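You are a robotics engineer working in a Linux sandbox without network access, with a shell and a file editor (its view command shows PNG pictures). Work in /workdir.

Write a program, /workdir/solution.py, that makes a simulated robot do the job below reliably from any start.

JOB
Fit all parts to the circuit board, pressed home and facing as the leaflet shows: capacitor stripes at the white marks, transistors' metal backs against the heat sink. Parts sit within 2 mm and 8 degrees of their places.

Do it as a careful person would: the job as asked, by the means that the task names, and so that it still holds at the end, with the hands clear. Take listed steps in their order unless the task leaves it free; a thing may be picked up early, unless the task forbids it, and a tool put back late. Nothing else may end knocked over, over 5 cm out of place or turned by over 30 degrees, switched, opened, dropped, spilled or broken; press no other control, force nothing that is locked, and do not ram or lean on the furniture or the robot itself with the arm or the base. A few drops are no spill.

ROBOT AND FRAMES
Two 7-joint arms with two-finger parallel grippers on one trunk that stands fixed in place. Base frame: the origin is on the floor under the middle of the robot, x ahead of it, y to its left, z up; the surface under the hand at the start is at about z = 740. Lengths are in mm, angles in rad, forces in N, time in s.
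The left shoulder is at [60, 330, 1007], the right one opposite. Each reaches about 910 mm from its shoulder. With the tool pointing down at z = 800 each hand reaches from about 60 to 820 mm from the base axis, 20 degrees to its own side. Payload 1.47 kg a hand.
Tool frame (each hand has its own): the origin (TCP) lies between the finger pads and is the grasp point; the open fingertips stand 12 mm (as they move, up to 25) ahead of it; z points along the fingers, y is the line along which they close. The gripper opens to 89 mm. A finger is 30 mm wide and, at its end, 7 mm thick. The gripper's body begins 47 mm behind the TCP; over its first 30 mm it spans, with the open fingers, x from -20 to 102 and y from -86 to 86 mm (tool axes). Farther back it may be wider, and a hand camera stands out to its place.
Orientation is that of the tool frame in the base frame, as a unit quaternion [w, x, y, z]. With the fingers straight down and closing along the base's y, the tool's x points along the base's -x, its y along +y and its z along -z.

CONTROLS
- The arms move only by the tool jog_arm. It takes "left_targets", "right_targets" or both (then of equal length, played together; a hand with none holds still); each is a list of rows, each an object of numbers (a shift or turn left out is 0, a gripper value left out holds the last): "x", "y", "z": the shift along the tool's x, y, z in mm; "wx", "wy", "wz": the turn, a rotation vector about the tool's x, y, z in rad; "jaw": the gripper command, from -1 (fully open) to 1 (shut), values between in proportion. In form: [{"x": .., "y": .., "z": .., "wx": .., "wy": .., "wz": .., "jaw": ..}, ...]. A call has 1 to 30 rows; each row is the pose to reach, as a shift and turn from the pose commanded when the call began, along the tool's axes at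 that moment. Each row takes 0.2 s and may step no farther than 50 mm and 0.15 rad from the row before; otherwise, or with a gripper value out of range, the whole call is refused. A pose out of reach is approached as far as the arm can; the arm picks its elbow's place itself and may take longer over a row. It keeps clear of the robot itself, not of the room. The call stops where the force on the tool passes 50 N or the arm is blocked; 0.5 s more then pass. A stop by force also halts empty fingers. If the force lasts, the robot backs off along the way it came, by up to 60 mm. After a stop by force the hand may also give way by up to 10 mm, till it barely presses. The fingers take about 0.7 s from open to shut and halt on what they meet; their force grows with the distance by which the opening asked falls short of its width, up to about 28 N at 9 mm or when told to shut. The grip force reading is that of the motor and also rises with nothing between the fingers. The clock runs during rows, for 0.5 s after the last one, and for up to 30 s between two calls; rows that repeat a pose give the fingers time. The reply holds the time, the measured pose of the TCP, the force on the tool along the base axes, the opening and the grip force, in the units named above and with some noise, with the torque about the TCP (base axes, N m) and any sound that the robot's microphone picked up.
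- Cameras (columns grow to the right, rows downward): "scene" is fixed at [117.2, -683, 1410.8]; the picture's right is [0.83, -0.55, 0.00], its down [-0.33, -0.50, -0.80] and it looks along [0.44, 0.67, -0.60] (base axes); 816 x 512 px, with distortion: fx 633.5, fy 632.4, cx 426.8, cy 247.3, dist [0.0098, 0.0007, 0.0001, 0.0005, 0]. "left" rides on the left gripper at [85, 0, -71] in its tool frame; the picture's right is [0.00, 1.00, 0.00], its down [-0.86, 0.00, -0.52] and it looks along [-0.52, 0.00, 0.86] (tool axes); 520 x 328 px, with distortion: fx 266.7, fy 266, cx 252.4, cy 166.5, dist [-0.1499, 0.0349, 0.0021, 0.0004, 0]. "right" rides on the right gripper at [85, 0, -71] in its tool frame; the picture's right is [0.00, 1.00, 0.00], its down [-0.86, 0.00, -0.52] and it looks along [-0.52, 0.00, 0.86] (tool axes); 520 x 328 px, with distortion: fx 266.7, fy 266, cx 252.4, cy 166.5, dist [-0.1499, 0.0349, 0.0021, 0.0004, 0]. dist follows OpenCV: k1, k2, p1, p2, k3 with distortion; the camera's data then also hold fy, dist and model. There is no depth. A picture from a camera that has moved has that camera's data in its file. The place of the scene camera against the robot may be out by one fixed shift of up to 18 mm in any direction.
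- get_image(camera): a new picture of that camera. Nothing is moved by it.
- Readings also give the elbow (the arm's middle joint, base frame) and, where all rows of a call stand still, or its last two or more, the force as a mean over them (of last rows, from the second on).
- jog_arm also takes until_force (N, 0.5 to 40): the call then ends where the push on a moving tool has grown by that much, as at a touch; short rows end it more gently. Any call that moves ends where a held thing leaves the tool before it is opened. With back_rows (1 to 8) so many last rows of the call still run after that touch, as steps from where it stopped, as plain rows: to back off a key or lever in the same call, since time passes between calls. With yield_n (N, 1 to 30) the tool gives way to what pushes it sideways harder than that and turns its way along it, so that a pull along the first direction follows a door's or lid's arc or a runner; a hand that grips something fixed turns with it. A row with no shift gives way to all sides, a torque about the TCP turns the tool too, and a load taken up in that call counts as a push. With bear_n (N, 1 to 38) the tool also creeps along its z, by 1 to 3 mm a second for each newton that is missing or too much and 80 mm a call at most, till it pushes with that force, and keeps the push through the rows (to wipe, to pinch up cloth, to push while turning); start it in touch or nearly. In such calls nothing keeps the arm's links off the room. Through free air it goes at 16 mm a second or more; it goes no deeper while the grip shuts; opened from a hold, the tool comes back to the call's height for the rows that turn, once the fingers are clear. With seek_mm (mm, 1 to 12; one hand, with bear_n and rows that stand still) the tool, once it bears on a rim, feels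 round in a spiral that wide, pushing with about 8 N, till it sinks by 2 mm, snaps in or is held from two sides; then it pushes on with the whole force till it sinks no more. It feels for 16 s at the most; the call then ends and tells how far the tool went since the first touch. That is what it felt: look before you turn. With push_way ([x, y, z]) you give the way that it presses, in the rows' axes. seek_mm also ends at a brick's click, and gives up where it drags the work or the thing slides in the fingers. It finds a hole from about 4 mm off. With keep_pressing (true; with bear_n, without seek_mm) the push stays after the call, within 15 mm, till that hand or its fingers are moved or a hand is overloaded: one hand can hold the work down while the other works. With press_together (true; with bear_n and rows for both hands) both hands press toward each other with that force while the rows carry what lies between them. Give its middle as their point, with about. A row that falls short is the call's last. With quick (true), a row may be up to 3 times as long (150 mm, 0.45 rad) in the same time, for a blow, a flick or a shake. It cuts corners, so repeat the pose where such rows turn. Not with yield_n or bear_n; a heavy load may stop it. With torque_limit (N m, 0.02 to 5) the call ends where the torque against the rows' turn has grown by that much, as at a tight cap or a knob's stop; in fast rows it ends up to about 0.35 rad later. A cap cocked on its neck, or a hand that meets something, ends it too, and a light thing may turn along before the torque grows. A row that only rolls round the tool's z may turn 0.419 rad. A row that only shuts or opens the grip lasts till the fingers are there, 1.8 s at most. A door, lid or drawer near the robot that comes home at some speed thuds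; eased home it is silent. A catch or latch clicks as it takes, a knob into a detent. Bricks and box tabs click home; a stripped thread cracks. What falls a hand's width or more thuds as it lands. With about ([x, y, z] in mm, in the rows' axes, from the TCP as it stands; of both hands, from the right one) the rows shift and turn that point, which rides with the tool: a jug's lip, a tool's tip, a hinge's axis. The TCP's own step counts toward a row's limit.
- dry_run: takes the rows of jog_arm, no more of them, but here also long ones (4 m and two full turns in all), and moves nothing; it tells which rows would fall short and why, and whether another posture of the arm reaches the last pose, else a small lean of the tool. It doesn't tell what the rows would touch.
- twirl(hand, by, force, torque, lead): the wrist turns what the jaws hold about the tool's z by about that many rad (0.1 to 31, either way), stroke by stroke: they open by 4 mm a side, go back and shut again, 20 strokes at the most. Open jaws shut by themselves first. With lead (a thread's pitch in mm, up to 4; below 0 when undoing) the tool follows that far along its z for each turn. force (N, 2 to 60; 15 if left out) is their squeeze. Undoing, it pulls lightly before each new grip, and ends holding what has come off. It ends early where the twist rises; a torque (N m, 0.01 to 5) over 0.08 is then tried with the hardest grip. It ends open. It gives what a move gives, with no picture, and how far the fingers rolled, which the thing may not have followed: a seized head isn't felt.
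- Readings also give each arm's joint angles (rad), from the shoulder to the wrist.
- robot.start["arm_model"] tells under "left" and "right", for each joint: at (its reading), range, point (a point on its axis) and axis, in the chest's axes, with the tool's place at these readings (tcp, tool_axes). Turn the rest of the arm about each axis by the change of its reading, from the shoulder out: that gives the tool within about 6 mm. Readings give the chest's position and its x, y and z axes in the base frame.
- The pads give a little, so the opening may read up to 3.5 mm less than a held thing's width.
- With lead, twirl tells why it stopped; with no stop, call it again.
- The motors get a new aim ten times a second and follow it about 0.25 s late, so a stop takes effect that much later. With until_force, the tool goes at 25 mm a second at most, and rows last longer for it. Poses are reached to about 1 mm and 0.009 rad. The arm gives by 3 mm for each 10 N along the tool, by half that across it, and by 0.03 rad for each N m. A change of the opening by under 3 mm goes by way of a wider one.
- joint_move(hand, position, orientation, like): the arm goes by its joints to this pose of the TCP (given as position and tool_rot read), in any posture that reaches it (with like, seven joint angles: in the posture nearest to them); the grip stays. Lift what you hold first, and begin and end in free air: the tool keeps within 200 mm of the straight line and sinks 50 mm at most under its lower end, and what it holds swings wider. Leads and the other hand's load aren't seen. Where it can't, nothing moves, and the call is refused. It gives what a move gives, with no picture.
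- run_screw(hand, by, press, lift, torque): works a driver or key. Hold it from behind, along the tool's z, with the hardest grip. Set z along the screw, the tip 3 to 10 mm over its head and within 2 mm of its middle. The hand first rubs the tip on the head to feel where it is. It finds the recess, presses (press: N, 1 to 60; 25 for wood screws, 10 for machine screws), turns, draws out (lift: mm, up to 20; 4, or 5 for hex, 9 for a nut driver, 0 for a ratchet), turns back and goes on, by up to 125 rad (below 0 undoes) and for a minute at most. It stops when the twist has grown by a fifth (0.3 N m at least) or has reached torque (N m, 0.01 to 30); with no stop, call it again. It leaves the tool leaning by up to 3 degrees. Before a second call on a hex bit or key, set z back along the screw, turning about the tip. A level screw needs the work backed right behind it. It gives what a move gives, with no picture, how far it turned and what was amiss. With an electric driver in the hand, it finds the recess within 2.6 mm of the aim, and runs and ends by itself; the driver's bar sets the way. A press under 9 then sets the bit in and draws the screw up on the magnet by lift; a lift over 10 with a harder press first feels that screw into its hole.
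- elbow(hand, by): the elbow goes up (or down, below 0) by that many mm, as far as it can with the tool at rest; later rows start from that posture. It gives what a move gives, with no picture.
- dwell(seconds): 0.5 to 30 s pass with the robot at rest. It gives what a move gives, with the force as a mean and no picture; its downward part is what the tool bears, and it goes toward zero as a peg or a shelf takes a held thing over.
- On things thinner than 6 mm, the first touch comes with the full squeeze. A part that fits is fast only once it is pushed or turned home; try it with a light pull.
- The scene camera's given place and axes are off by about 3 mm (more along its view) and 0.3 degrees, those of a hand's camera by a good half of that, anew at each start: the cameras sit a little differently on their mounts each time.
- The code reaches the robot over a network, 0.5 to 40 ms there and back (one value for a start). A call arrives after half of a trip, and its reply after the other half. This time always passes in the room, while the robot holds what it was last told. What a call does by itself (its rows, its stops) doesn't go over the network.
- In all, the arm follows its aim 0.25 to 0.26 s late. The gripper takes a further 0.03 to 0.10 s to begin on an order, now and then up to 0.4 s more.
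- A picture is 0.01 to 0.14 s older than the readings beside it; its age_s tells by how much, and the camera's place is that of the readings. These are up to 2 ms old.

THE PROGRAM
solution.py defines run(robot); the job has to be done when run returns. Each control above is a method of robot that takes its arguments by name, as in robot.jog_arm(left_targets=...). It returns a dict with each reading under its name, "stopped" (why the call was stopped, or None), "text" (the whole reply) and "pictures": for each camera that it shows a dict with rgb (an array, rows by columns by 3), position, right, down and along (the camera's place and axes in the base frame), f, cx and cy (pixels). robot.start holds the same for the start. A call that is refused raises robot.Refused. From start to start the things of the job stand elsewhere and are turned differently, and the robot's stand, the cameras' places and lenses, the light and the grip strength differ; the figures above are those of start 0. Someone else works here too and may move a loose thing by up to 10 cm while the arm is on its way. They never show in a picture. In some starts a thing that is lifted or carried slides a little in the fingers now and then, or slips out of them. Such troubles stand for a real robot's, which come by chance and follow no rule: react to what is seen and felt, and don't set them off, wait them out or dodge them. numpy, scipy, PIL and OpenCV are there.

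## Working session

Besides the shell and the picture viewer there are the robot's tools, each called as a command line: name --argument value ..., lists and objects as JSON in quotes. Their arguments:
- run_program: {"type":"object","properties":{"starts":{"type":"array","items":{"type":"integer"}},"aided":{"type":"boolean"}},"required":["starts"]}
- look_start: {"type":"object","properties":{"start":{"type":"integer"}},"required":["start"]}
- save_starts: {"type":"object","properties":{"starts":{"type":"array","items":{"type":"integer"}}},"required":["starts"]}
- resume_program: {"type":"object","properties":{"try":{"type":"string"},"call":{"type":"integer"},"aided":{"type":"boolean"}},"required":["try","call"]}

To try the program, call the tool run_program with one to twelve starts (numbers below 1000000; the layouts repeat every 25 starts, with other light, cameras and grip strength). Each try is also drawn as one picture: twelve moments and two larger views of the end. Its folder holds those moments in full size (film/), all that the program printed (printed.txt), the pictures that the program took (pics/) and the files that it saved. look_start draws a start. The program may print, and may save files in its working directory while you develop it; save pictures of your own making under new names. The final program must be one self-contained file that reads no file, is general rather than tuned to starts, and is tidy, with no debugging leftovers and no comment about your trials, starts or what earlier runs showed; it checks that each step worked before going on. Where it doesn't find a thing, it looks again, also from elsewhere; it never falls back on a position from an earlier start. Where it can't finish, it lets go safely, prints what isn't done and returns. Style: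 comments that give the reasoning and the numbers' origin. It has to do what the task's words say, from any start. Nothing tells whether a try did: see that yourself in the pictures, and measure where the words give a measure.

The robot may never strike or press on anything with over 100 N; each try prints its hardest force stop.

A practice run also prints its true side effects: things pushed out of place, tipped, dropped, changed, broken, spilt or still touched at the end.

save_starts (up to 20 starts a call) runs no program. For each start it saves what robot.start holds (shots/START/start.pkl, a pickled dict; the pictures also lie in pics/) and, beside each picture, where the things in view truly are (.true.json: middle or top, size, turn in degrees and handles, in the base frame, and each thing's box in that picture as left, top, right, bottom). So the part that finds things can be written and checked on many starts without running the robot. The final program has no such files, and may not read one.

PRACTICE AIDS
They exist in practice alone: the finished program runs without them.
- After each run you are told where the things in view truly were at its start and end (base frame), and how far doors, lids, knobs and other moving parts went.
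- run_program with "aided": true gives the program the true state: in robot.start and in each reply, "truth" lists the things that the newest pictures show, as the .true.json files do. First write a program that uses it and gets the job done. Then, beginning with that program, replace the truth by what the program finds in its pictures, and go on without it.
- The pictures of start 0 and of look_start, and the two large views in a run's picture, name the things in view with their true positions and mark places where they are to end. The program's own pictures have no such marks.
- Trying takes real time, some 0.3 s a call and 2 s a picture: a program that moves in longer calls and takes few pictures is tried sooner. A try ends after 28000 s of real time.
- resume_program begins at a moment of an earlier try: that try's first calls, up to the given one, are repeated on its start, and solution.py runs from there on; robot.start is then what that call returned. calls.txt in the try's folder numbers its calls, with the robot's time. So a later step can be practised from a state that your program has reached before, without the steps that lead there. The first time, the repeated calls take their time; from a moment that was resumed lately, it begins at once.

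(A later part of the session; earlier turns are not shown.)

```bash
cd /workdir; cat src/m2*.py src/m5*.py
```

```text
# ---------------------------------------------------------------- the parts
# A part's frame has its origin where it meets the board (or its socket), and the board's
# axes when it faces as the leaflet shows.

class Prism:
    """A convex outline (anticlockwise, in the two axes after axis) drawn out along axis."""

    def __init__(self, outline, axis, span, stuff, edges=True):
        self.stuff = stuff
        low, high = (np.roll(np.c_[np.full(len(outline), s), outline], axis, 1) for s in span)
        n = len(outline)
        self.corners = np.r_[low, high]
        self.faces = [np.array([low[k - 1], low[k], high[k], high[k - 1]]) for k in range(n)] + [low[::-1], high]
        self.normals = np.array([unit(np.cross(f[1] - f[0], f[2] - f[1])) for f in self.faces])
        self.offsets = np.array([f[0] @ m for f, m in zip(self.faces, self.normals)])
        m = self.normals
        self.edges = [e for k in range(n) for e in ((low[k - 1], low[k], m[k], m[n]),
                                                    (high[k - 1], high[k], m[k], m[n + 1]),
                                                    (low[k], high[k], m[k], m[(k + 1) % n])) if edges]

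    def depth(self, points):
        """How deep points lie inside."""
        return (self.offsets - points @ self.normals.T).min(-1)


def block(x, y, z, stuff, edges=True):
    return Prism([(x[0], y[0]), (x[1], y[0]), (x[1], y[1]), (x[0], y[1])], 2, z, stuff, edges)


def rod(centre, radius, axis, span, stuff, sides=24):
    return Prism(centre + radius * compass(np.arange(sides) * 2 * np.pi / sides)[:, :2], axis, span, stuff)


def about(middle, size):
    return middle - size / 2, middle + size / 2


def pins(ys, length, thick=1.1, wide=1.1, top=0):
    return [block(about(0, thick), about(y, wide), (-length, top), PIN) for y in ys]


def even_fractions(n):
    """n points spread evenly over the unit square (the R2 sequence)."""
    return (0.5 + np.arange(n)[:, None] * [0.7548776662, 0.5698402910]) % 1


AROUND = compass(2.399963 * np.arange(200), np.arcsin(np.linspace(-0.995, 0.995, 200)))  # even directions
CUBE_TURNS = Rotation.create_group("O").as_matrix()
HALF_TURNS = np.array([np.eye(3), turn(np.pi * X), turn(np.pi * Y), turn(np.pi * Z)])


class Kind:
    """A kind of part: its looks, its bulk, where the pads may take it and where it belongs.

    boxes: its bulk. holds: (closing axis, width, box that the pads may press on, extra cost).
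    lookalikes: turns about its middle that leave the outline much the same.
    either_way: it may also be fitted turned by half a turn.
    back: the material of a broad face, which may be nearly all that shows of it.
    """

    def __init__(self, name, prisms, boxes, holds, homes, lookalikes, either_way=False, back=None, spacing=1.0):
        self.name, self.prisms, self.boxes, self.holds = name, prisms, np.array(boxes), holds
        self.homes = [shift(p) for p in homes]
        self.round = len(holds) > 6  # the pads may take it from any side
        self.ways = [np.eye(4), pose(turn(np.pi * Z))] if either_way else [np.eye(4)]
        self.corners = np.concatenate([p.corners for p in prisms])
        self.pin_length, self.height = -self.corners[:, 2].min(), self.corners[:, 2].max()
        self.middle = self.boxes[0, :3, 3]
        self.radius = norm(self.corners - self.middle, axis=1).max()
        self.lookalikes = shift(self.middle) @ pose(lookalikes) @ shift(-self.middle)
        self.materials = sorted({p.stuff for p in prisms})
        self.sample_faces(spacing)
        self.sample_edges(1.3 * spacing)
        main = np.bincount(self.layers, self.areas).argmax()  # the material that shows most
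        self.boxes[:, 3, 3] = self.stuff = self.materials[main]
        self.looks = [main] + ([self.materials.index(back)] if back else [])

    def buried(self, points, own, depth):
        return np.any([p.depth(points) > depth for p in self.prisms if p is not own], 0)

    def sample_faces(self, spacing):
        """Points spread over the outer surface, and a few of them for quick searches."""
        rows = []
        for prism in self.prisms:
            for face, normal in zip(prism.faces, prism.normals):
                a, b = face[1:-1] - face[0], face[2:] - face[0]
                areas = np.cumsum(norm(np.cross(a, b), axis=1)) / 2
                n = int(np.ceil(areas[-1] / spacing ** 2))
                k = np.searchsorted(areas, (np.arange(n) + 0.5) / n * areas[-1])
                f = even_fractions(n)
                f = np.where(f.sum(1, keepdims=True) > 1, 1 - f, f)
                points = face[0] + f[:, :1] * a[k] + f[:, 1:] * b[k]
                points = points[~self.buried(points + 0.02 * normal, prism, 0)]
                rest = *normal, areas[-1] / n, self.materials.index(prism.stuff)
                rows.append(np.c_[points, np.tile(rest, (len(points), 1))])
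        rows = np.concatenate(rows)
        self.points, self.normals, self.areas, self.layers = rows[:, :3], rows[:, 3:6], rows[:, 6], rows[:, 7].astype(int)
        # Pins and marks tell which way a part faces, so they get more than their share of weight and points.
        self.areas *= np.clip((np.bincount(self.layers, self.areas) / self.areas.sum()) ** -0.5 / 2.5, 1, 5)[self.layers]
        density = np.bincount(self.layers, self.areas)[self.layers] ** -0.5
        total = np.cumsum(self.areas * density)
        self.few = np.searchsorted(total, (np.arange(400) + 0.5) / 400 * total[-1])
        self.few_areas = np.float32([np.maximum(self.normals[self.few] @ d, 0) * total[-1] / 400 / density[self.few]
                                     * ~self.hidden(self.points[self.few], 200 * d) for d in AROUND])

    def sample_edges(self, spacing):
        """Points on the edges: place, direction, the two faces' normals and the length they stand for."""
        rows = []
        for prism in (p for p in self.prisms if p.edges):
            own = []
            for a, b, m1, m2 in prism.edges:
                n = int(np.ceil(norm(b - a) / spacing))
                own += [np.r_[a + (k + 0.5) / n * (b - a), unit(b - a), m1, m2, norm(b - a) / n]
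                        for k in range(n) if norm(b - a) > 0.7]
            own = np.array(own)
            # An edge that runs over another prism is buried just outside both of its faces.
            sunk = self.buried(own[:, :3] + 0.1 * (own[:, 6:9] + own[:, 9:12]), prism, 0)
            rows.append(own[~sunk])
        self.edges = np.concatenate(rows)

    def hidden(self, points, eye):
        """Which of its points the part itself hides from an eye (all in its own frame)."""
        hidden = np.zeros(len(points), bool)
        for prism in (p for p in self.prisms if np.ptp(p.corners, axis=0).min() > 1.2):
            start = prism.normals @ points.T - prism.offsets[:, None] + 0.15
            end = (prism.normals @ eye - prism.offsets + 0.15)[:, None]
            t = start / (start - end + 1e-9)
            enter = np.where(start > 0, np.where(end < 0, t, 2), 0).max(0)
            hidden |= enter < np.where((start <= 0) & (end > 0), t, 1).min(0)
        return hidden


def hold(axis, x, y, z, extra=0.0):
    bulk = box(x, y, z)
    return np.eye(3)[axis], 2 * bulk[3, axis], bulk, extra


def transistor():
    body = (-2.5, 2.5), (-8, 8), (3.5, 24.5)
    prisms = [block(*body, BLACK), block((2, 2.6), (-6.8, 6.8), (4.7, 24.3), METAL)] + pins((-5.45, 0, 5.45), 8.5, 0.6, 1.2, 3.5)
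    # Pads on its flat faces keep to the upper half, so that some of the body shows beside them.
    holds = [hold(0, *body[:2], (12.5, 24.5)), hold(1, *body, 0.5)]
    return Kind("transistor", prisms, [box(*body), box((-0.5, 0.5), (-6, 6), (-8.5, 3.5))], holds,
                [(38.35, y, 0) for y in (54, 18, -18, -54)], HALF_TURNS, back=METAL, spacing=0.7)


def heat_sink():
    body = (-9.7, 9.7), (-74.7, 74.7), (0, 37.6)
    fins = block((-6, 9.75), (-72.7, 72.7), (-0.05, 37.65), FINS, edges=False)
    return Kind("heat sink", [block(*body, GOLD), fins] + pins((-64, 64), 8, 2.6, 2.6),
                [box(*body)] + [box((-1.5, 1.5), about(y, 3), (-8, 0)) for y in (-64, 64)],
                [hold(0, *body), hold(2, *body)], [(52, 0, 0)], HALF_TURNS, back=GOLD, spacing=2.0)


def capacitor():
    stripe = 12.6 * compass(rad(np.linspace(57, 123, 5)))[:, :2]
    prisms = [rod((0, 0), 12.5, 2, (0, 32), BLUE), rod((0, 0), 10.3, 2, (31.5, 32.1), WHITE),
              Prism(stripe, 2, (1.5, 31), WHITE), block((-4.3, 4.3), (8, 12.5), (31.5, 32.3), WHITE)] + pins((-5, 5), 6)
    # Three slabs stand for the round can.
    slabs = [placed(pose(turn(rad(a) * Z)), box((-12.5, 12.5), (-6, 6), (0, 32))[None])[0] for a in (0, 60, 120)]
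    holds = [(compass(a), 25, placed(pose(turn(a * Z)), box((-12.5, 12.5), (-1, 1), (1, 31))[None])[0], 0)
             for a in rad(np.arange(0, 180, 15))]
    spins = turn(rad(np.arange(0, 360, 20))[:, None] * Z)
    return Kind("capacitor", prisms, slabs + [box((-0.7, 0.7), (-5.7, 5.7), (-6, 0))], holds,
                [(-2, y, 0) for y in (80, 40, 0)], np.r_[spins, turn(np.pi * X) @ spins])


def relay():
    body = (-13.7, 13.7), (-13.7, 13.7), (0, 24.5)
    blades = [block(about(8, 0.8), about(0, 6.3), (-9.5, 0), PIN)] + [
        block(about(x, 6.3), about(y, 0.8), (-9.5, 0), PIN) for x, y in ((-1.2, 8.5), (-1.2, -8.5), (-7.5, 0))]
    text = [block((0.8, 4.6), (-7.5, 7.5), (24, 24.55), PRINT, False), block((-4.6, -0.8), (-10.5, 10.5), (24, 24.55), PRINT, False)]
    return Kind("relay", [block(*body, BLACK)] + blades + text, [box(*body), box((-11, 8.5), (-9, 9), (-9.5, 0))],
                [hold(0, *body), hold(1, *body), hold(2, (-9, 8), (-8, 8), (-9.5, 24.5), 4)], [(-2, -82, 10.5)], CUBE_TURNS)


def choke():
    foot = (-8, 8), (-13, 13), (0, 2.5)
    prisms = [rod((0, 15.7), 12.6, 0, (-5, 5), COPPER),
              block(*foot, BLACK)] + pins((-8, 8), 6, 1.3, 1.3)
    ring = [placed(pose(turn(rad(a) * X), 15.7 * Z), box((-6.5, 6.5), (-13, 13), (-6.2, 6.2))[None])[0] for a in (0, 60, 120)]
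    holds = [hold(0, (-6.3, 6.3), (-8, 8), (8, 25.5)), hold(1, (-5, 5), (-13, 13), (0, 17))]
    return Kind("choke", prisms, ring + [box(*foot), box((-0.7, 0.7), (-8.7, 8.7), (-6, 0))], holds,
                [(-2, -40, 0)], turn(rad(np.arange(0, 360, 30))[:, None] * X), either_way=True)


def terminal():
    body = (-7, 7), (-13, 13), (0, 18)
    prisms = ([Prism([(0, -7), (11, -7), (18, -4), (18, 7), (0, 7)], 1, (-13, 13), GREEN)] + pins((-6.5, 6.5), 6, 1.2, 1.2)
              + [block((-7.1, -6.5), about(y, 7), (2.5, 9.5), BLACK) for y in (-6.5, 6.5)]
              + [rod((1.5, y), 3, 2, (17.5, 19), METAL, 12) for y in (-6.5, 6.5)])
    holds = [hold(0, (-7, 7), (-13, 13), (0, 11)), hold(1, (-6, 7), (-13, 13), (0, 18)), hold(2, (-1, 1), (-7, 7), (-6, 19), 5)]
    return Kind("terminal", prisms, [box(*body), box((-0.7, 0.7), (-7.2, 7.2), (-6, 0))], holds,
                [(-52, y, 0) for y in (84, 48)], CUBE_TURNS[abs(CUBE_TURNS[:, 1, 1]) > 0.5])


def fuse(name, stuff, y):
    body = (-4.3, 4.3), (-14.5, 14.5), (0, 21)
    prisms = ([block((-3.6, 3.6), (-14.5, 14.5), (0, 18), stuff), block((-4.4, 4.4), (-14.5, 14.5), (18, 21), stuff)]
              + pins((-8.25, 8.25), 9, 0.8, 8))
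    return Kind(name, prisms, [box(*body), box((-0.5, 0.5), (-12.3, 12.3), (-9, 0))],
                [hold(0, *body), hold(1, *body), hold(2, (-0.5, 0.5), (-12, 12), (-9, 21), 4)],
                [(-50, y, 10.5)], CUBE_TURNS[CUBE_TURNS[:, 0, 0] > 0.5], either_way=True)


def logic_card():
    sheet = (-0.8, 0.8), (-18, 18), (0, 26)
    header, chip = ((-2.5, 2.5), (-17, 17), (0, 3)), ((-3.3, -0.5), (-7, 7), (8.3, 22.3))
    tabs = [block((-0.8, 0.8), y, (-7, 0), GOLD) for y in ((-15, -6.2), (-1.1, 15))]
    pads = [block((-1.1, -0.5), about(y, 4.4), about(z, 2.4), GILT, False) for y in (-12.7, 12.7) for z in (8.2, 13, 17.8, 22.6)]
    return Kind("logic card", [block(*sheet, RED), block(*header, BLACK), block(*chip, BLACK)] + tabs + pads,
                [box(*sheet), box(*header), box(*chip), box((-0.8, 0.8), (-15, 15), (-7, 0))],
                [hold(0, *sheet), hold(1, *sheet, 0.5)], [(-50, 2, 8.5)], HALF_TURNS)


def kinds_in_order():
    """The kinds of parts in the order of the leaflet's steps."""
    return [transistor(), heat_sink(), capacitor(), relay(), choke(), terminal(),
            fuse("yellow fuse", YELLOW, -83), fuse("orange fuse", ORANGE, -44), logic_card()]


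class Part:
    """One part, where it was last seen."""

    def __init__(self, kind, T):
        self.kind, self.pose = kind, T
        self.home = None  # its place on the board, once it is fitted
        self.lead = 0.0  # how sure it is which way it faces
        self.failed_grasps, self.setbacks = [], 0

    @property
    def fitted(self):
        return self.home is not None

    @property
    def middle(self):
        return apply(self.pose, self.kind.middle)

    def boxes(self):
        return placed(self.pose, self.kind.boxes)


# ---------------------------------------------------------------- hands and arms

OPEN = 89.0  # the widest opening, from the task
CAMERA = np.array([85.0, 0, -71])  # its place and view in the tool frame, from the task
CAMERA_VIEW = unit([-0.5165, 0, 0.8563])
PAD_HALF = 15.5  # half a finger's width
GIVE = 0.3  # by so much the opening reads less than what is held
FINGER_BOXES = 8  # so many of the hand's boxes are fingers and their links


def tip(width):
    """How far the fingertips stand ahead of the TCP: they swing on links 55 mm long."""
    return np.sqrt(55.0 ** 2 - (35.5 - (OPEN - np.minimum(width, OPEN)) / 2) ** 2) - 30


def hand_boxes(width, opened=None):
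    """The hand in its tool frame; with opened, all that the fingers sweep between the two."""
    inner, outer, end = width / 2, (opened or width) / 2, tip(width)
    back = tip(opened or width) - 41
    fingers = [box((-x, x), (s * a, s * b), z, FINGER) for x, a, b, z in (
        (PAD_HALF, inner, outer + 6.5, (back, end)),  # pad
        (8.5, inner + 6.5, outer + 14, (back, end - 8)),  # rib
        (14, inner, outer + 32, (back - 13, end - 41)),  # knuckle
        (14, 0, max(57, outer + 45), (-70, back - 13))) for s in (1, -1)]
    return np.array(fingers + [
        box((-26, 34), (-54, 54), (-80, -42)), box((-38, 40), (-54, 54), (-155, -70)),  # body
        box((-58, -30), (-25, 25), (-122, -80)),  # plug
        box((72, 113), (-16, 16), (-100, -62), FINGER), box((30, 95), (-8, 8), (-145, -88), FINGER),  # camera
        box((-46, 46), (-46, 46), (-300, -150))])  # wrist


def downward_turns(leans, step):
    """Tool rotations that lean from straight down by these degrees to eight sides, each rolled all round."""
    tilts = [rad(a) * compass(t) for a in leans for t in (rad(np.arange(0, 360, 45)) if a else [0])]
    return (turn(tilts)[:, None] @ turn(rad(np.arange(0, 360, step))[:, None] * Z) @ DOWN).reshape(-1, 3, 3)


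def limb(a, b, radius):
    """Boxes round the stretches from a to b."""
    T = pose(facing(b - a, Z + 0.01 * X), (a + b) / 2)
    T[:, 3, :2], T[:, 3, 2], T[:, 3, 3] = radius, norm(b - a, axis=1) / 2 + 0.7 * radius, UNKNOWN
    return T


class Arm:
    """One arm: its kinematics, what it holds and its ways of moving."""

    def __init__(self, cell, side):
        self.cell, self.side = cell, side
        self.sign = 1 if side == "left" else -1
        self.other = None
        self.held = None  # the part in the fingers
        self.grip = None  # its pose in the tool frame
        self.held_width = 0.0  # the opening read when it was taken
        self.parked = False
        self.balance = np.zeros(3)  # its camera's colour cast
        self.model = cell.robot.start["arm_model"][side]
        self.zero, self.range = np.array(self.model["at"]), np.array(self.model["range"])
        self.set_frames(shift((0, 0, TABLE_HEIGHT - TABLE)), np.eye(4))

    def set_frames(self, base, mount):
        """base: the board's pose in this arm's readings; mount: the camera's true pose against its given one."""
        self.base, self.mount = base, mount
        start, m = self.cell.robot.start, self.model
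        chest = inv(base) @ pose(np.array(start["chest axes"]).T, start["chest position"])
        self.points = apply(chest, m["point"])
        self.axes = unit(np.array(m["axis"]) @ chest[:3, :3].T)
        K = np.cross(np.eye(3), self.axes[:, None])
        self.rodrigues = np.stack([np.broadcast_to(np.eye(3), K.shape), K, K @ K], 1).reshape(7, 3, 9)
        self.tool_at_zero = chest @ pose(Rotation.from_matrix(np.array(m["tool_axes"]).T).as_matrix(), m["tcp"])
        self.shoulder = self.points[1]

    def reading(self, name):
        return self.cell.readings[f"{self.side}_{name}"]

    @property
    def tool(self):
        w, *xyz = self.reading("tool_rot")
        return inv(self.base) @ pose(Rotation.from_quat([*xyz, w]).as_matrix(), self.reading("position"))

    @property
    def width(self):
        return self.reading("gripper_width")

    @property
    def joints(self):
        return np.array(self.reading("joint angles"))

    def forward(self, q):
        """Tool poses, and the joints' points and axes, for a stack of joint angles."""
        d = (q - self.zero).T
        turns = (np.stack([np.ones_like(d), np.sin(d), 1 - np.cos(d)], -1) @ self.rodrigues).reshape(7, len(q), 3, 3)
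        for j in range(1, 7):
            turns[j] = turns[j - 1] @ turns[j]
        # A joint's own turn leaves its point and its axis where they are.
        axes, links = ((turns.reshape(7, 3 * len(q), 3) @ v[..., None]).reshape(7, len(q), 3) for v in (
            self.axes, np.diff(self.points, axis=0, append=self.tool_at_zero[None, :3, 3])))
        ends = self.points[0] + np.cumsum(links, 0)
        return pose(turns[6] @ self.tool_at_zero[:3, :3], ends[6]), (ends - links).swapaxes(0, 1), axes.swapaxes(0, 1)

    def solve(self, T, rounds=22):
        """Joint angles for tool poses, elbow up, and how awkward they are (inf: out of reach).

        Damped least squares. The spare freedom keeps the arm in one upright plane, except
        where the upper arm leans back: then it leans straight back, not out toward the wall.
        """
        wrist = apply(T, (0, 0, -250)) - self.shoulder
        q = np.tile([0, 0.2, 0, 1.3, 0, 1.0, 0], (len(T), 1))
        heading = np.arctan2(wrist[:, 1], wrist[:, 0])
        q[:, 0] = heading * self.axes[0, 2]
        cost = np.full(len(T), np.inf)
        live = np.flatnonzero(norm(wrist, axis=1) < 760)
        if not len(live):
            return q, cost
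        goal, a = T[live], q[live]
        now, _, axes = self.forward(a)
        roll = now[:, :3, :3].swapaxes(1, 2) @ goal[:, :3, :3]
        a[:, 6] += (np.arctan2(roll[:, 1, 0] - roll[:, 0, 1], roll[:, 0, 0] + roll[:, 1, 1])
                    * (axes[:, 6] * now[:, :3, 2]).sum(1))
        for k in range(rounds):
            now, points, axes = self.forward(a)
            error = np.c_[(goal - now)[:, :3, 3] / 300,
                          cross(now[:, :3, :3].swapaxes(1, 2), goal[:, :3, :3].swapaxes(1, 2)).sum(1) / 2]
            Jt = np.concatenate([cross(axes, now[:, None, :3, 3] - points) / 300, axes], 2)
            J = Jt.swapaxes(1, 2)
            wish = np.zeros_like(a)
            if k < rounds - 4:
                back = np.clip((0.15 - a[:, 1]) / 0.4, 0, 1) * (heading[live] * self.sign < 0)
                wish[:, 0], wish[:, 2] = -0.6 * back * a[:, 0], -0.6 * (1 - back) * a[:, 2]
            step = wish + (Jt @ np.linalg.solve(J @ Jt + 1e-3 * np.eye(6),
                                                error[..., None] - J @ wish[..., None]))[..., 0]
            a += step * np.minimum(1, 0.6 / (abs(step).max(1, keepdims=True) + 1e-9))
            a[:, :6] = np.clip(a[:, :6], self.range[:6, 0] + 0.1, self.range[:6, 1] - 0.1)
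        a[:, 6] = (a[:, 6] + np.pi) % (2 * np.pi) - np.pi
        # The elbow is all but straight at 0.65, the wrist's axes line up at 0, the roll ends at 3.05.
        good = ((norm(error, axis=1) < 0.004) & (angle(inv(now) @ goal) < 0.1)
                & (a[:, 3] > 0.68) & (a[:, 5] > 0.15) & (abs(a[:, 6]) < 2.92))
        awkward = (3 * np.maximum(0, 0.95 - a[:, 3]) + 4 * np.maximum(0, 0.4 - a[:, 5])
                   + np.maximum(0, abs(a[:, 6]) - 2.5) + 0.5 * np.maximum(0, abs(a[:, 4]) - 1.6)
                   + 2 * np.maximum(0, a[:, 5] - 2.4) + 4 * np.maximum(0, a[:, 3] - 2.7))
        q[live], cost[live] = a, np.where(good, awkward, np.inf)
        return q, cost

    def links(self, q):
        """Boxes round the upper arm, the elbow, the forearm and the wrist's motor."""
        _, p, axes = self.forward(q)
        along = axes[:, 4] * np.sign(((p[:, 4] - p[:, 3]) * axes[:, 4]).sum(1, keepdims=True))
        bend = p[:, 4] - 340 * along
        return np.stack([limb(p[:, 1], p[:, 2], 62), limb(bend, p[:, 4], 50),
                         limb(p[:, 3] - 85 * axes[:, 3], p[:, 3] + 85 * axes[:, 3], 50),
                         limb(p[:, 4] - 35 * axes[:, 5], p[:, 4] + 35 * axes[:, 5], 48)], 1)

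    def load(self):
        """The hand and what it holds, in the tool frame."""
        boxes = hand_boxes(self.width)
        return np.concatenate([boxes, placed(self.grip, self.held.kind.boxes)]) if self.held else boxes

    def body(self, q, T=None, load=None):
        """All boxes of the arm in these postures."""
        T = self.forward(q)[0] if T is None else T
        return np.concatenate([placed(T, self.load() if load is None else load), self.links(q)], 1)

    def body_now(self):
        return self.body(self.joints[None], self.tool[None])[0]

    def resting_room(self):
        """The parked arm's boxes, grown by the 50 mm that the robot wants between its arms."""
        boxes = self.body(self.solve(self.rest_pose()[None])[0], load=hand_boxes(OPEN))[0]
        boxes[:, 3, :3] += 50
        return boxes

    def photograph(self):
        return Picture(self.cell.robot.get_image(camera=self.side)["pictures"][self.side], self)

    def jog(self, rows, **guards):
        self.parked &= all(set(row) == {"jaw"} for row in rows)
        return self.cell.command("jog_arm", **{f"{self.side}_targets": rows}, **guards)

    def set_width(self, width):
        if width < OPEN or self.width < OPEN - 3:
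            self.jog([{"jaw": float(np.clip(1 - 2 * width / OPEN, -1, 1))}])

    def slide(self, T, step=25.0, rest=1, **guards):
        """Goes straight to a pose by steps of so many mm a row; returns why it stopped early, or None."""
        D = inv(self.tool) @ T
        whole = np.r_[D[:3, 3], Rotation.from_matrix(D[:3, :3]).as_rotvec()]
        n = int(np.clip(np.ceil(max(norm(whole[:3]) / step, norm(whole[3:]) / 0.12)), 1, 30 - rest))
        rows = [dict(zip(("x", "y", "z", "wx", "wy", "wz"), map(float, whole * min(1, (k + 1) / n))))
                for k in range(n + rest)]
        return self.jog(rows, **guards)["stopped"]

    def nudge(self, by, **options):
        """Slides by a shift along the board's axes."""
        return self.slide(shift(by) @ self.tool, **options)

    def path_is_free(self, a, b, obstacles, margin):
        """Whether the joints may go evenly from a to b, also by joint_move's own limits."""
        s = np.linspace(0, 1, 6 + int(8 * abs(a - b).max()))[:, None]
        q = a + s * (b - a)
        T = self.forward(q)[0]
        p = T[:, :3, 3]
        if norm(p - p[0] - s * (p[-1] - p[0]), axis=1).max() > 180 or p[:, 2].min() < p[[0, -1], 2].min() - 40:
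            return False
        body = self.body(q, T)
        for boxes in obstacles:  # it keeps the margin, or draws away where an end of the path is nearer
            room = gaps(body, boxes)
            ends = np.where(s[:, 0] < 0.5, room[0], room[-1])
            if (room < np.minimum(margin, ends - 2 + 2 * margin * np.minimum(s, 1 - s)[:, 0])).any():
                return False
        return True

    def way_points(self, T):
        """Where the hand is, T, and poses to go by: at rest, and above, behind and all round these two."""
        ends = np.array([self.tool, T])
        inward = unit((self.shoulder - ends[:, :3, 3]) * (1, 1, 0))
        aside = shift(RANDOM.normal((-20, 30 * self.sign, 50), 50, (7, 1, 3))) @ ends
        return np.concatenate([ends, [self.rest_pose(), self.rest_pose(True)], shift(110 * Z + 60 * inward) @ ends,
                               ends @ shift(-70 * Z), *aside])

    def travel(self, T, margins=(20, 20, 9)):
        """Goes to a pose through free air, by the quickest chain of way points that is clear."""
        stops, obstacles = self.way_points(T), (self.cell.things(), self.cell.unexplored, self.other.body_now())
        q, awkward = self.solve(stops)
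        if np.isinf(awkward[1]):
            raise NoWay("a pose is out of reach")
        room = gaps(self.body(q, stops), np.concatenate(obstacles))
        q[0], awkward[0] = self.joints, 0
        awkward[2:][room[2:] < margins[0]] = np.inf
        if self.held:  # beyond the bench's edge, a part that slips would fall to the floor
            awkward += 4 * (stops[:, 0, 3] < -180)
        # A leg takes a second, and another for each rad. Legs are checked only as they are needed.
        times = 1 + abs(q[:, None] - q).max(2) + (awkward[:, None] + awkward) / 2
        clear, at, refusals = set(), 0, 0
        while at != 1:
            onward, way = dijkstra(times, indices=1, return_predecessors=True)[1], [at]
            while way[-1] not in (1, -9999):
                way.append(onward[way[-1]])
            if way[-1] != 1:
                if len(margins) == 1:
                    raise NoWay("no free way for the arm")
                return self.travel(T, margins[1:])
            for a, b in sorted(set(itertools.pairwise(way)) - clear, key=min):
                if not self.path_is_free(q[a], q[b], obstacles, margins[0]):
                    times[a, b] = times[b, a] = np.inf
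                    break
                clear.add((a, b))
            else:
                if self.swing(stops[way[1]], q[way[1]]):
                    at = way[1]
                    continue
                times[at, way[1]] = times[way[1], at] = np.inf
                refusals += 1
                if refusals == 4:
                    raise NoWay("the robot refuses to go there")

    def swing(self, T, q):
        """Goes by the joints to a pose and posture; False if the robot refuses.

        With a load, joint_move takes no turn of much over 2.5 rad, so long ways are cut up.
        """
        way = np.linspace(self.joints, q, 13)
        poses = self.forward(way)[0]
        turning = max(angle(inv(poses[:-1]) @ poses[1:]).sum(), abs(way[-1] - way[0]).max())
        legs = min(4, int(turning / 2.2) + 1) if self.held else 1
        poses[-1], self.parked = T, False
        for k in range(12 // legs, 13, 12 // legs):
            goal = self.base @ poses[k]
            *xyz, w = Rotation.from_matrix(goal[:3, :3]).as_quat()
            try:
                reply = self.cell.command("joint_move", hand=self.side, position=goal[:3, 3].tolist(),
                                          orientation=[float(c) for c in (w, *xyz)], like=way[k].tolist())
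            except self.cell.robot.Refused:
                return False
            if reply["stopped"]:
                raise Setback(f"the arm was stopped on its way: {reply['stopped']}")
        return True

    def roll_to(self, angle7):
        """Turns the last joint alone."""
        q = np.r_[self.joints[:6], angle7]
        now, then = self.forward(np.array([self.joints, q]))[0]
        if not self.swing(self.tool @ inv(now) @ then, q):
            raise NoWay("the wrist could not be turned")

    def rest_pose(self, ahead=False):
        """High up beside the arm's own shoulder, or ahead of it; the wrist's roll is in mid-range."""
        place = (400, self.sign * 270, 1020) if ahead else (300, self.sign * 380, 1020)
        return inv(self.base) @ pose(turn(np.pi * Z) @ DOWN, place)

    def draw_elbow_in(self):
        """Takes the posture that solve() prefers, with the tool where it is."""
        q, cost = self.solve(self.tool[None])
        q[0, 6] = np.clip(self.joints[6] + (q[0, 6] - self.joints[6] + np.pi) % (2 * np.pi) - np.pi, -2.9, 2.9)
        T = self.forward(q)[0][0]
        if norm(T[:3, 3] - self.tool[:3, 3]) < 20:
            self.swing(T, q[0])

    def park(self):
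        if not self.parked:
            self.travel(self.rest_pose())
            self.parked = True

    def viewpoints(self, target, distance, leans=(0, 20, 40)):
        """Reachable, free tool poses whose camera looks at target: poses, view directions, joints, costs."""
        R, obstacles = downward_turns(leans, 30), self.cell.obstacles()
        views = R @ CAMERA_VIEW
        T = pose(R, target - distance * views - R @ CAMERA)
        keep = (views[:, 2] < -0.6) & (gaps(placed(T, hand_boxes(OPEN)), obstacles) > 22)
        T, views = T[keep], views[keep]
        q, cost = self.solve(T)
        keep = np.isfinite(cost) & (gaps(self.links(q), obstacles) > 25)
        return T[keep], views[keep], q[keep], (cost + np.arccos(np.clip(-T[:, 2, 2], -1, 1)))[keep]

    def photograph_from(self, poses, q):
        """Pictures from these poses, always going on to the nearest one; unreachable ones are left out."""
        todo, pictures = list(range(len(poses))), []
        if todo:
            self.other.park()
            self.set_width(OPEN)
        while todo:
            k = min(todo, key=lambda k: abs(q[k] - self.joints).max())
            todo.remove(k)
            try:
                self.travel(poses[k])
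            except Setback:
                continue
            pictures.append(self.photograph())
        return pictures
```

```bash
cd /workdir; cat src/m8*.py
```

```text
# ---------------------------------------------------------------- handling a part

TOUCH = 8.0  # N: a move that should meet nothing ends at this push
PRESS = 20.0  # N: for pressing a part home


def widest_spare(T, width, boxes, choices):
    """The widest of these openings (a side) that leaves the hand at T a gap of 1 mm; else the last."""
    room = [gaps(hands(T[None], np.array([width]), spare), boxes, 1)[0] for spare in choices]
    return next((spare for spare, gap in zip(choices, room) if gap >= 1), choices[-1])


def still_there(arm, part, boxes):
    """Whether the hand that is about to take a part sees it where it was; someone may have moved it."""
    view = View(arm.photograph(), part.middle, part.kind.radius + 10, boxes)
    fit = Fit(part.kind, part.pose, [view])
    return fit.colour > -0.8 or fit.outline > 0.35


def close_on(arm, T, width):
    """Takes the open fingers along their length to T and shuts them on something so wide."""
    opened = arm.width
    try:
        for goal, step in ((T @ shift(-22 * Z), 12), (T, 5)):
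            if arm.slide(goal, step, until_force=TOUCH) and norm((arm.tool - T)[:3, 3]) > 2.5:
                raise Setback("the fingers met something on their way")
        arm.set_width(0)
        if not max(0.6, width - 7) < arm.width < width + 4:
            raise Setback("the fingers did not close on it as they should")
    except Setback:
        let_go(arm, (opened - arm.width) / 2)
        raise


def let_go(arm, spare):
    """Opens the fingers by spare a side and draws them back along their length."""
    arm.set_width(arm.width + GIVE + 2 * spare)
    if arm.held:
        arm.held.pose, arm.held = arm.tool @ arm.grip, None
    arm.slide(arm.tool @ shift(-60 * Z), 12, until_force=2 * TOUCH)


def pick_up(arm, part, grasp):
    cell, others = arm.cell, arm.cell.things(but=part)
    arm.other.park()
    T = part.pose @ grasp.pose
    arm.set_width(grasp.width + 2 * widest_spare(T, grasp.width, others, (7, 5, 3.5, PICK_SPARE)))
    arm.travel(hovering(arm, T))
    if not still_there(arm, part, others):
        raise Setback("it was moved")
    part.failed_grasps.append(grasp.pose)  # this matters only if it has to be picked up again
    close_on(arm, T, grasp.width)
    arm.held, arm.grip, arm.held_width = part, inv(arm.tool) @ part.pose, arm.width
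    # Straight up at first: the pins may be in the foam.
    for goal, step in ((shift(16 * Z) @ T, 5), (shift(25 * Z) @ hovering(arm, T), 20)):
        if arm.slide(goal, step):
            raise Setback("it could not be lifted")


def showing_poses(holder):
    """How to show the held part to the other hand's camera: a tool pose, two further rolls, that hand's pose.

    The fingers point down and toward the camera, which looks a little into their tips, with the bench behind.
    """
    viewer, cell, kind = holder.other, holder.cell, holder.held.kind
    middle, obstacles = apply(holder.grip, kind.middle), cell.obstacles()
    places, place_costs = stations(holder, 120)
    axes = compass(rad(RANDOM.uniform(-40, 40, 120) - 90 * holder.sign), -rad(RANDOM.uniform(25, 55, 120)))
    T = pose(facing(axes, Z), places - axes * middle[2])
    q, cost = holder.solve(T)
    # All that the hand and its load sweep as the wrist rolls.
    swept = placed(pose(turn(rad(np.arange(0, 360, 30))[:, None] * Z)), holder.load()).reshape(-1, 4, 4)
    cost += place_costs + np.where(gaps(holder.body(q, T, swept), obstacles) > 22, 0, np.inf)
    R = downward_turns((20, 35, 50, 65), 30)
    views = R @ CAMERA_VIEW
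    for i in np.argsort(cost)[:min(30, np.isfinite(cost).sum())]:
        slant = np.arccos(views @ axes[i])
        j = np.flatnonzero(abs(slant - rad(105)) < rad(20))
        V = pose(R[j], places[i] - (135 + kind.radius + norm(middle[:2])) * views[j] - R[j] @ CAMERA)
        p, more = viewer.solve(V)
        room = gaps(viewer.body(p, V, hand_boxes(OPEN)), np.concatenate([obstacles, holder.body(q[i:i + 1], T[i:i + 1], swept)[0]]))
        more += 3 * abs(slant[j] - rad(105)) + 3 * views[j, 2] + np.where(room > 18, 0, np.inf)
        if np.isfinite(more).any():
            V = V[more.argmin()]
            # The fingers hide the tool's y sides; its own camera sees the x side.
            toward = pose(facing(axes[i], apply(V, CAMERA) - places[i]), T[i, :3, 3])
            rolls = np.array([(20, 140, 215), (35, 155, 230)]) + 55 * (kind.radius > 50)  # the heat sink: broadside
            for poses in toward @ pose(turn(rad(np.r_[rolls, -rolls])[..., None] * Z)):
                joints, awkward = holder.solve(poses)
                if np.isfinite(awkward).all():
                    order = np.argsort(joints[:, 6] * (1 if holder.joints[6] < 0 else -1))
                    return poses[order[0]], joints[order[1:], 6], V
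    raise NoWay("there is no room to look at it in the fingers")


def fit_in_hand(kind, grip, lead, width, views):
    """Fits a part that is between the pads, at about grip, when they are so far apart.

    lead tells how sure earlier looks were of the way it faces: the pads may hide all its marks.
    """
    outer = kind.points[kind.few]

    def doubt(G):
        # Some of it is between the pads, and touches both.
        x, y, z = np.moveaxis(apply(G, outer), -1, 0)
        between = (abs(x) < PAD_HALF) & (z < tip(width))
        miss = sum(abs(np.where(between, s * y, -15).max(1) - width / 2) for s in (1, -1))
        turned = np.minimum(1, angle(inv(grip) @ G) / 2) ** 2
        return 0.03 * np.maximum(miss - 3, 0) + np.clip(lead, 5, SURE) * turned / kind.areas.sum()

    def prior(G):
        # Pads that are on flat faces hold them square and in the middle.
        axis, size, bulk, _ = max(kind.holds, key=lambda h: abs(G[1, :3] @ h[0]))
        skew = cross(axis, G[1, :3])
        if norm(skew) > 0.25 or abs(size - width) > 3:
            return np.zeros(4)
        return np.r_[150 * skew * (1, 1, not kind.round), 4 * apply(G, bulk[:3, 3])[1]]

    # It may have swung round the closing axis, or been mistaken for one of its lookalikes.
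    starts = np.repeat(np.r_[[grip] * len(kind.lookalikes), grip @ kind.lookalikes], 200 // len(kind.lookalikes), 0)
    swings = pose(turn(RANDOM.normal(0, 0.35, (len(starts), 1)) * Y))
    pads = shift((tip(width) - 6) * Z)
    starts = np.r_[[grip] * 4, jiggle(kind, starts, 2, 0.08), jiggle(kind, pads @ swings @ inv(pads) @ starts, 3, 0.2)]
    return best_fit(kind, starts, views, doubt, prior)


def show(holder):
    """Views of the held part: one from the holder's own camera, and three from the other hand's."""
    viewer, kind, things = holder.other, holder.held.kind, holder.cell.things()

    def view(arm):
        return View(arm.photograph(), apply(holder.tool @ holder.grip, kind.middle), 1.3 * kind.radius + 18,
                    things, holder.tool, other_arm=arm is viewer)

    viewer.park()
    T, rolls, V = showing_poses(holder)
    holder.travel(T)
    views = [view(holder)]
    viewer.set_width(OPEN)
    viewer.travel(V)
    views.append(view(viewer))
    for roll in rolls:
        holder.roll_to(roll)
        views.append(view(viewer))
    viewer.park()
    return views


def insist(action, *arguments):
    """Tries a move that picks its poses at random, till it finds a way."""
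    for _ in range(3):
        with contextlib.suppress(NoWay):
            return action(*arguments)
    return action(*arguments)


def inspect(holder):
    """Measures how the part sits in the fingers."""
    views = insist(show, holder)
    part = holder.held
    fit = fit_in_hand(part.kind, holder.grip, part.lead, holder.width + GIVE, views)
    if fit.quality > 0.5:
        holder.grip, part.lead = fit.pose, fit.lead
    if fit.quality < 0.75:
        raise Setback("it can't be made out in the fingers")


def hand_over(giver, grasp, P):
    """Passes the part to the other hand, which takes it by grasp while it is at P."""
    taker, part = giver.other, giver.held
    giver.travel(P @ inv(giver.grip))
    spare = widest_spare(grasp.pose, grasp.width, placed(inv(giver.grip), hand_boxes(giver.width)), (7, 5, 4))
    taker.set_width(grasp.width + 2 * spare)
    taker.travel(P @ grasp.pose @ shift(-60 * Z))
    P = giver.tool @ giver.grip
    close_on(taker, P @ grasp.pose, grasp.width)
    giver.held, taker.held, taker.grip, taker.held_width = None, part, inv(taker.tool) @ P, taker.width
    let_go(giver, 4)
    giver.park()


def press_home(arm, goal):
    """Sets the pins over their holes and presses; True if the part is then fast."""
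    T, kind, cell = goal @ inv(arm.grip), arm.held.kind, arm.cell

    def height():
        return (arm.tool @ arm.grip)[2, 3] - goal[2, 3]

    arm.travel(shift(ABOVE * Z) @ T)
    cell.snapped = False
    # Long moves end up to 1 mm off, so a short one follows.
    for above, step in ((kind.pin_length + 5, 12), (kind.pin_length + 2.5, 4)):
        arm.slide(shift(above * Z) @ T, step, until_force=TOUCH)
    # A light touch first: pins that miss their holes would lever the part round in the fingers.
    if height() < kind.pin_length + 4:
        arm.slide(shift(-3 * Z) @ T, 1.5, until_force=3)
        entered = cell.snapped or abs(height()) < 1.5
        if not entered:
            reply = arm.jog([{}] * 2, bear_n=12, seek_mm=4, push_way=(-arm.tool[2, :3]).tolist())
            entered = "it sank" in (reply["stopped"] or "")
        for force in (PRESS, 1.5 * PRESS):
            if entered and not cell.snapped and -3 < height() < kind.pin_length:
                # until_force counts from the push that is there already.
                more = float(np.clip(force - arm.reading("force")[2], 3, force))
                arm.nudge(-(max(height(), 0) + 6) * Z, step=1.5, until_force=more)
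    # Where no snap was heard, a light pull tells.
    fast = cell.snapped or abs(height()) < 3 and bool(arm.nudge(4 * Z, step=0.7, until_force=3))
    if not fast:
        arm.slide(shift(ABOVE * Z) @ T, 12)
    return fast


def lay_down(arm):
    """Lays the held part down at a free place within easy reach, the hand as upright as its faces allow."""
    cell, kind = arm.cell, arm.held.kind
    up = CUBE_TURNS[(CUBE_TURNS @ inv(arm.grip)[:3, 2])[:, 2].argmin()]
    R = turn(RANDOM.uniform(0, 2 * np.pi, (400, 1)) * Z) @ up
    places = RANDOM.uniform((-100, -320, 0), (70, 320, 0), (400, 3))
    P = pose(R, places - R @ kind.middle)
    corners = apply(P, kind.corners)
    floor = support(corners, RIMS).max(1)
    P[:, 2, 3] += floor - corners[..., 2].min(1)
    T = P @ inv(arm.grip)
    T[:, 2, 3] += np.maximum(0, 2 - gaps(placed(T, hand_boxes(arm.width + 12)), BENCH))
    others = np.concatenate([cell.things(but=arm.held)[len(BENCH):], BENCH[5:]])
    cost = (np.maximum(arm.solve(T)[1], arm.solve(hovering(arm, T))[1]) + (floor - support(corners).min(1)) / 2
            - gaps(placed(T, arm.load()), others, 45) / 8 + (floor != FOAM_TOP))
    T = T[cost.argmin()]
    arm.other.park()
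    arm.travel(shift(ABOVE * Z) @ T)
    arm.slide(shift(-3 * Z) @ T, 8, until_force=3)
    let_go(arm, 5)


def fit_part(plan, part):
    """Brings one part home, by as many handovers as it takes."""
    arm, grasp = plan.best_pick(part)
    pick_up(arm, part, grasp)
    misses = 0  # with each press that fails, another grasp becomes more worth a handover
    for _ in range(8):
        arm = plan.cell.holder()
        try:
            inspect(arm)
            held = grasp_list([(inv(arm.grip), arm.width + GIVE, 1.5 * misses)])
            costs = plan.fitting_costs(arm, held, least=0)[:, 0]
            passing = plan.handover(arm, held) if costs.min() > 3 else None
            if passing and passing[0].cost < costs.min():
                hand_over(arm, *passing)
                misses = 0
            elif np.isinf(costs.min()) or misses == 4:
                break
            elif press_home(arm, plan.home @ part.kind.ways[costs.argmin()]):
                let_go(arm, widest_spare(arm.tool, arm.width + GIVE, plan.hard, (4, 2.5, RELEASE_SPARE)))
                return
            else:
                misses += 1
        except Setback:
            if not plan.cell.holder():
                raise
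    raise Setback("it can't be brought home as it is held")


def check_fitted(cell, part, home):
    """Looks whether the part stands at its home, facing the right way. Only two looks that both deny it count."""
    kind, middle, others = part.kind, apply(home, part.kind.middle), cell.things(but=part)
    for _ in range(2):
        part.pose = home
        best = locate(kind, middle, cell.close_pictures(middle, kind.radius), others, seeds=[home])
        if best:
            there = Fit(kind, *refine(kind, home, best.views, (3, 2, 2)))
            beaten = best.quality > 1 and best.score > there.score + SURE / 2 and difference(kind, best.pose, home) > 6
            if there.quality > 0.6 and abs(apply(there.pose, kind.middle) - middle).max() < 2.5 and not beaten:
                return
            part.pose = best.pose
    raise Setback("it does not sit in its place as it should")


def recover(cell):
    """After a setback nothing stays in the fingers."""
    arm = cell.holder()
    with contextlib.suppress(Setback):
        if arm:
            insist(lay_down, arm)
    with contextlib.suppress(Setback):
        if cell.holder():  # straight down, then
            arm.nudge(-300 * Z, until_force=3)
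            let_go(arm, 5)


def fill(cell, kind, home):
    """Fits a part of this kind to its home; returns why it couldn't be done, or None."""
    plan, reason, cell.snapped = Plan(cell, kind, home), None, False
    for _ in range(12):
        part = None
        try:
            part = cell.next_part(kind)
            if not part:
                return "it was not found"
            # It may have snapped home just as it left the fingers.
            if not cell.snapped or difference(kind, part.pose, home) > 4:
                fit_part(plan, part)
                check_fitted(cell, part, home)
            part.pose = part.home = home
            return None
        except Setback as setback:
            reason = str(setback)
        recover(cell)
        if part in cell.parts:
            part.setbacks += 1
            if part.setbacks == 4:  # it may be no such part at all
                cell.give_up(part)
    return reason


def run(robot):
    cell = Cell(robot)
    try:
        cell.survey()
    except Setback as setback:
        print(f"Nothing was fitted: {setback}.")
        return
    todo = [(kind, home, None) for kind in cell.kinds for home in kind.homes]
    for _ in range(2):  # what could not be done in its turn gets another at the end
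        todo = [(kind, home, reason) for kind, home, _ in todo if (reason := fill(cell, kind, home))]
    for arm in cell.arms:
        with contextlib.suppress(Setback):
            arm.park()
    for kind, home, reason in todo:
        print(f"Not fitted: the {kind.name} at {home[:2, 3]} mm from the board's middle; {reason}.")
```

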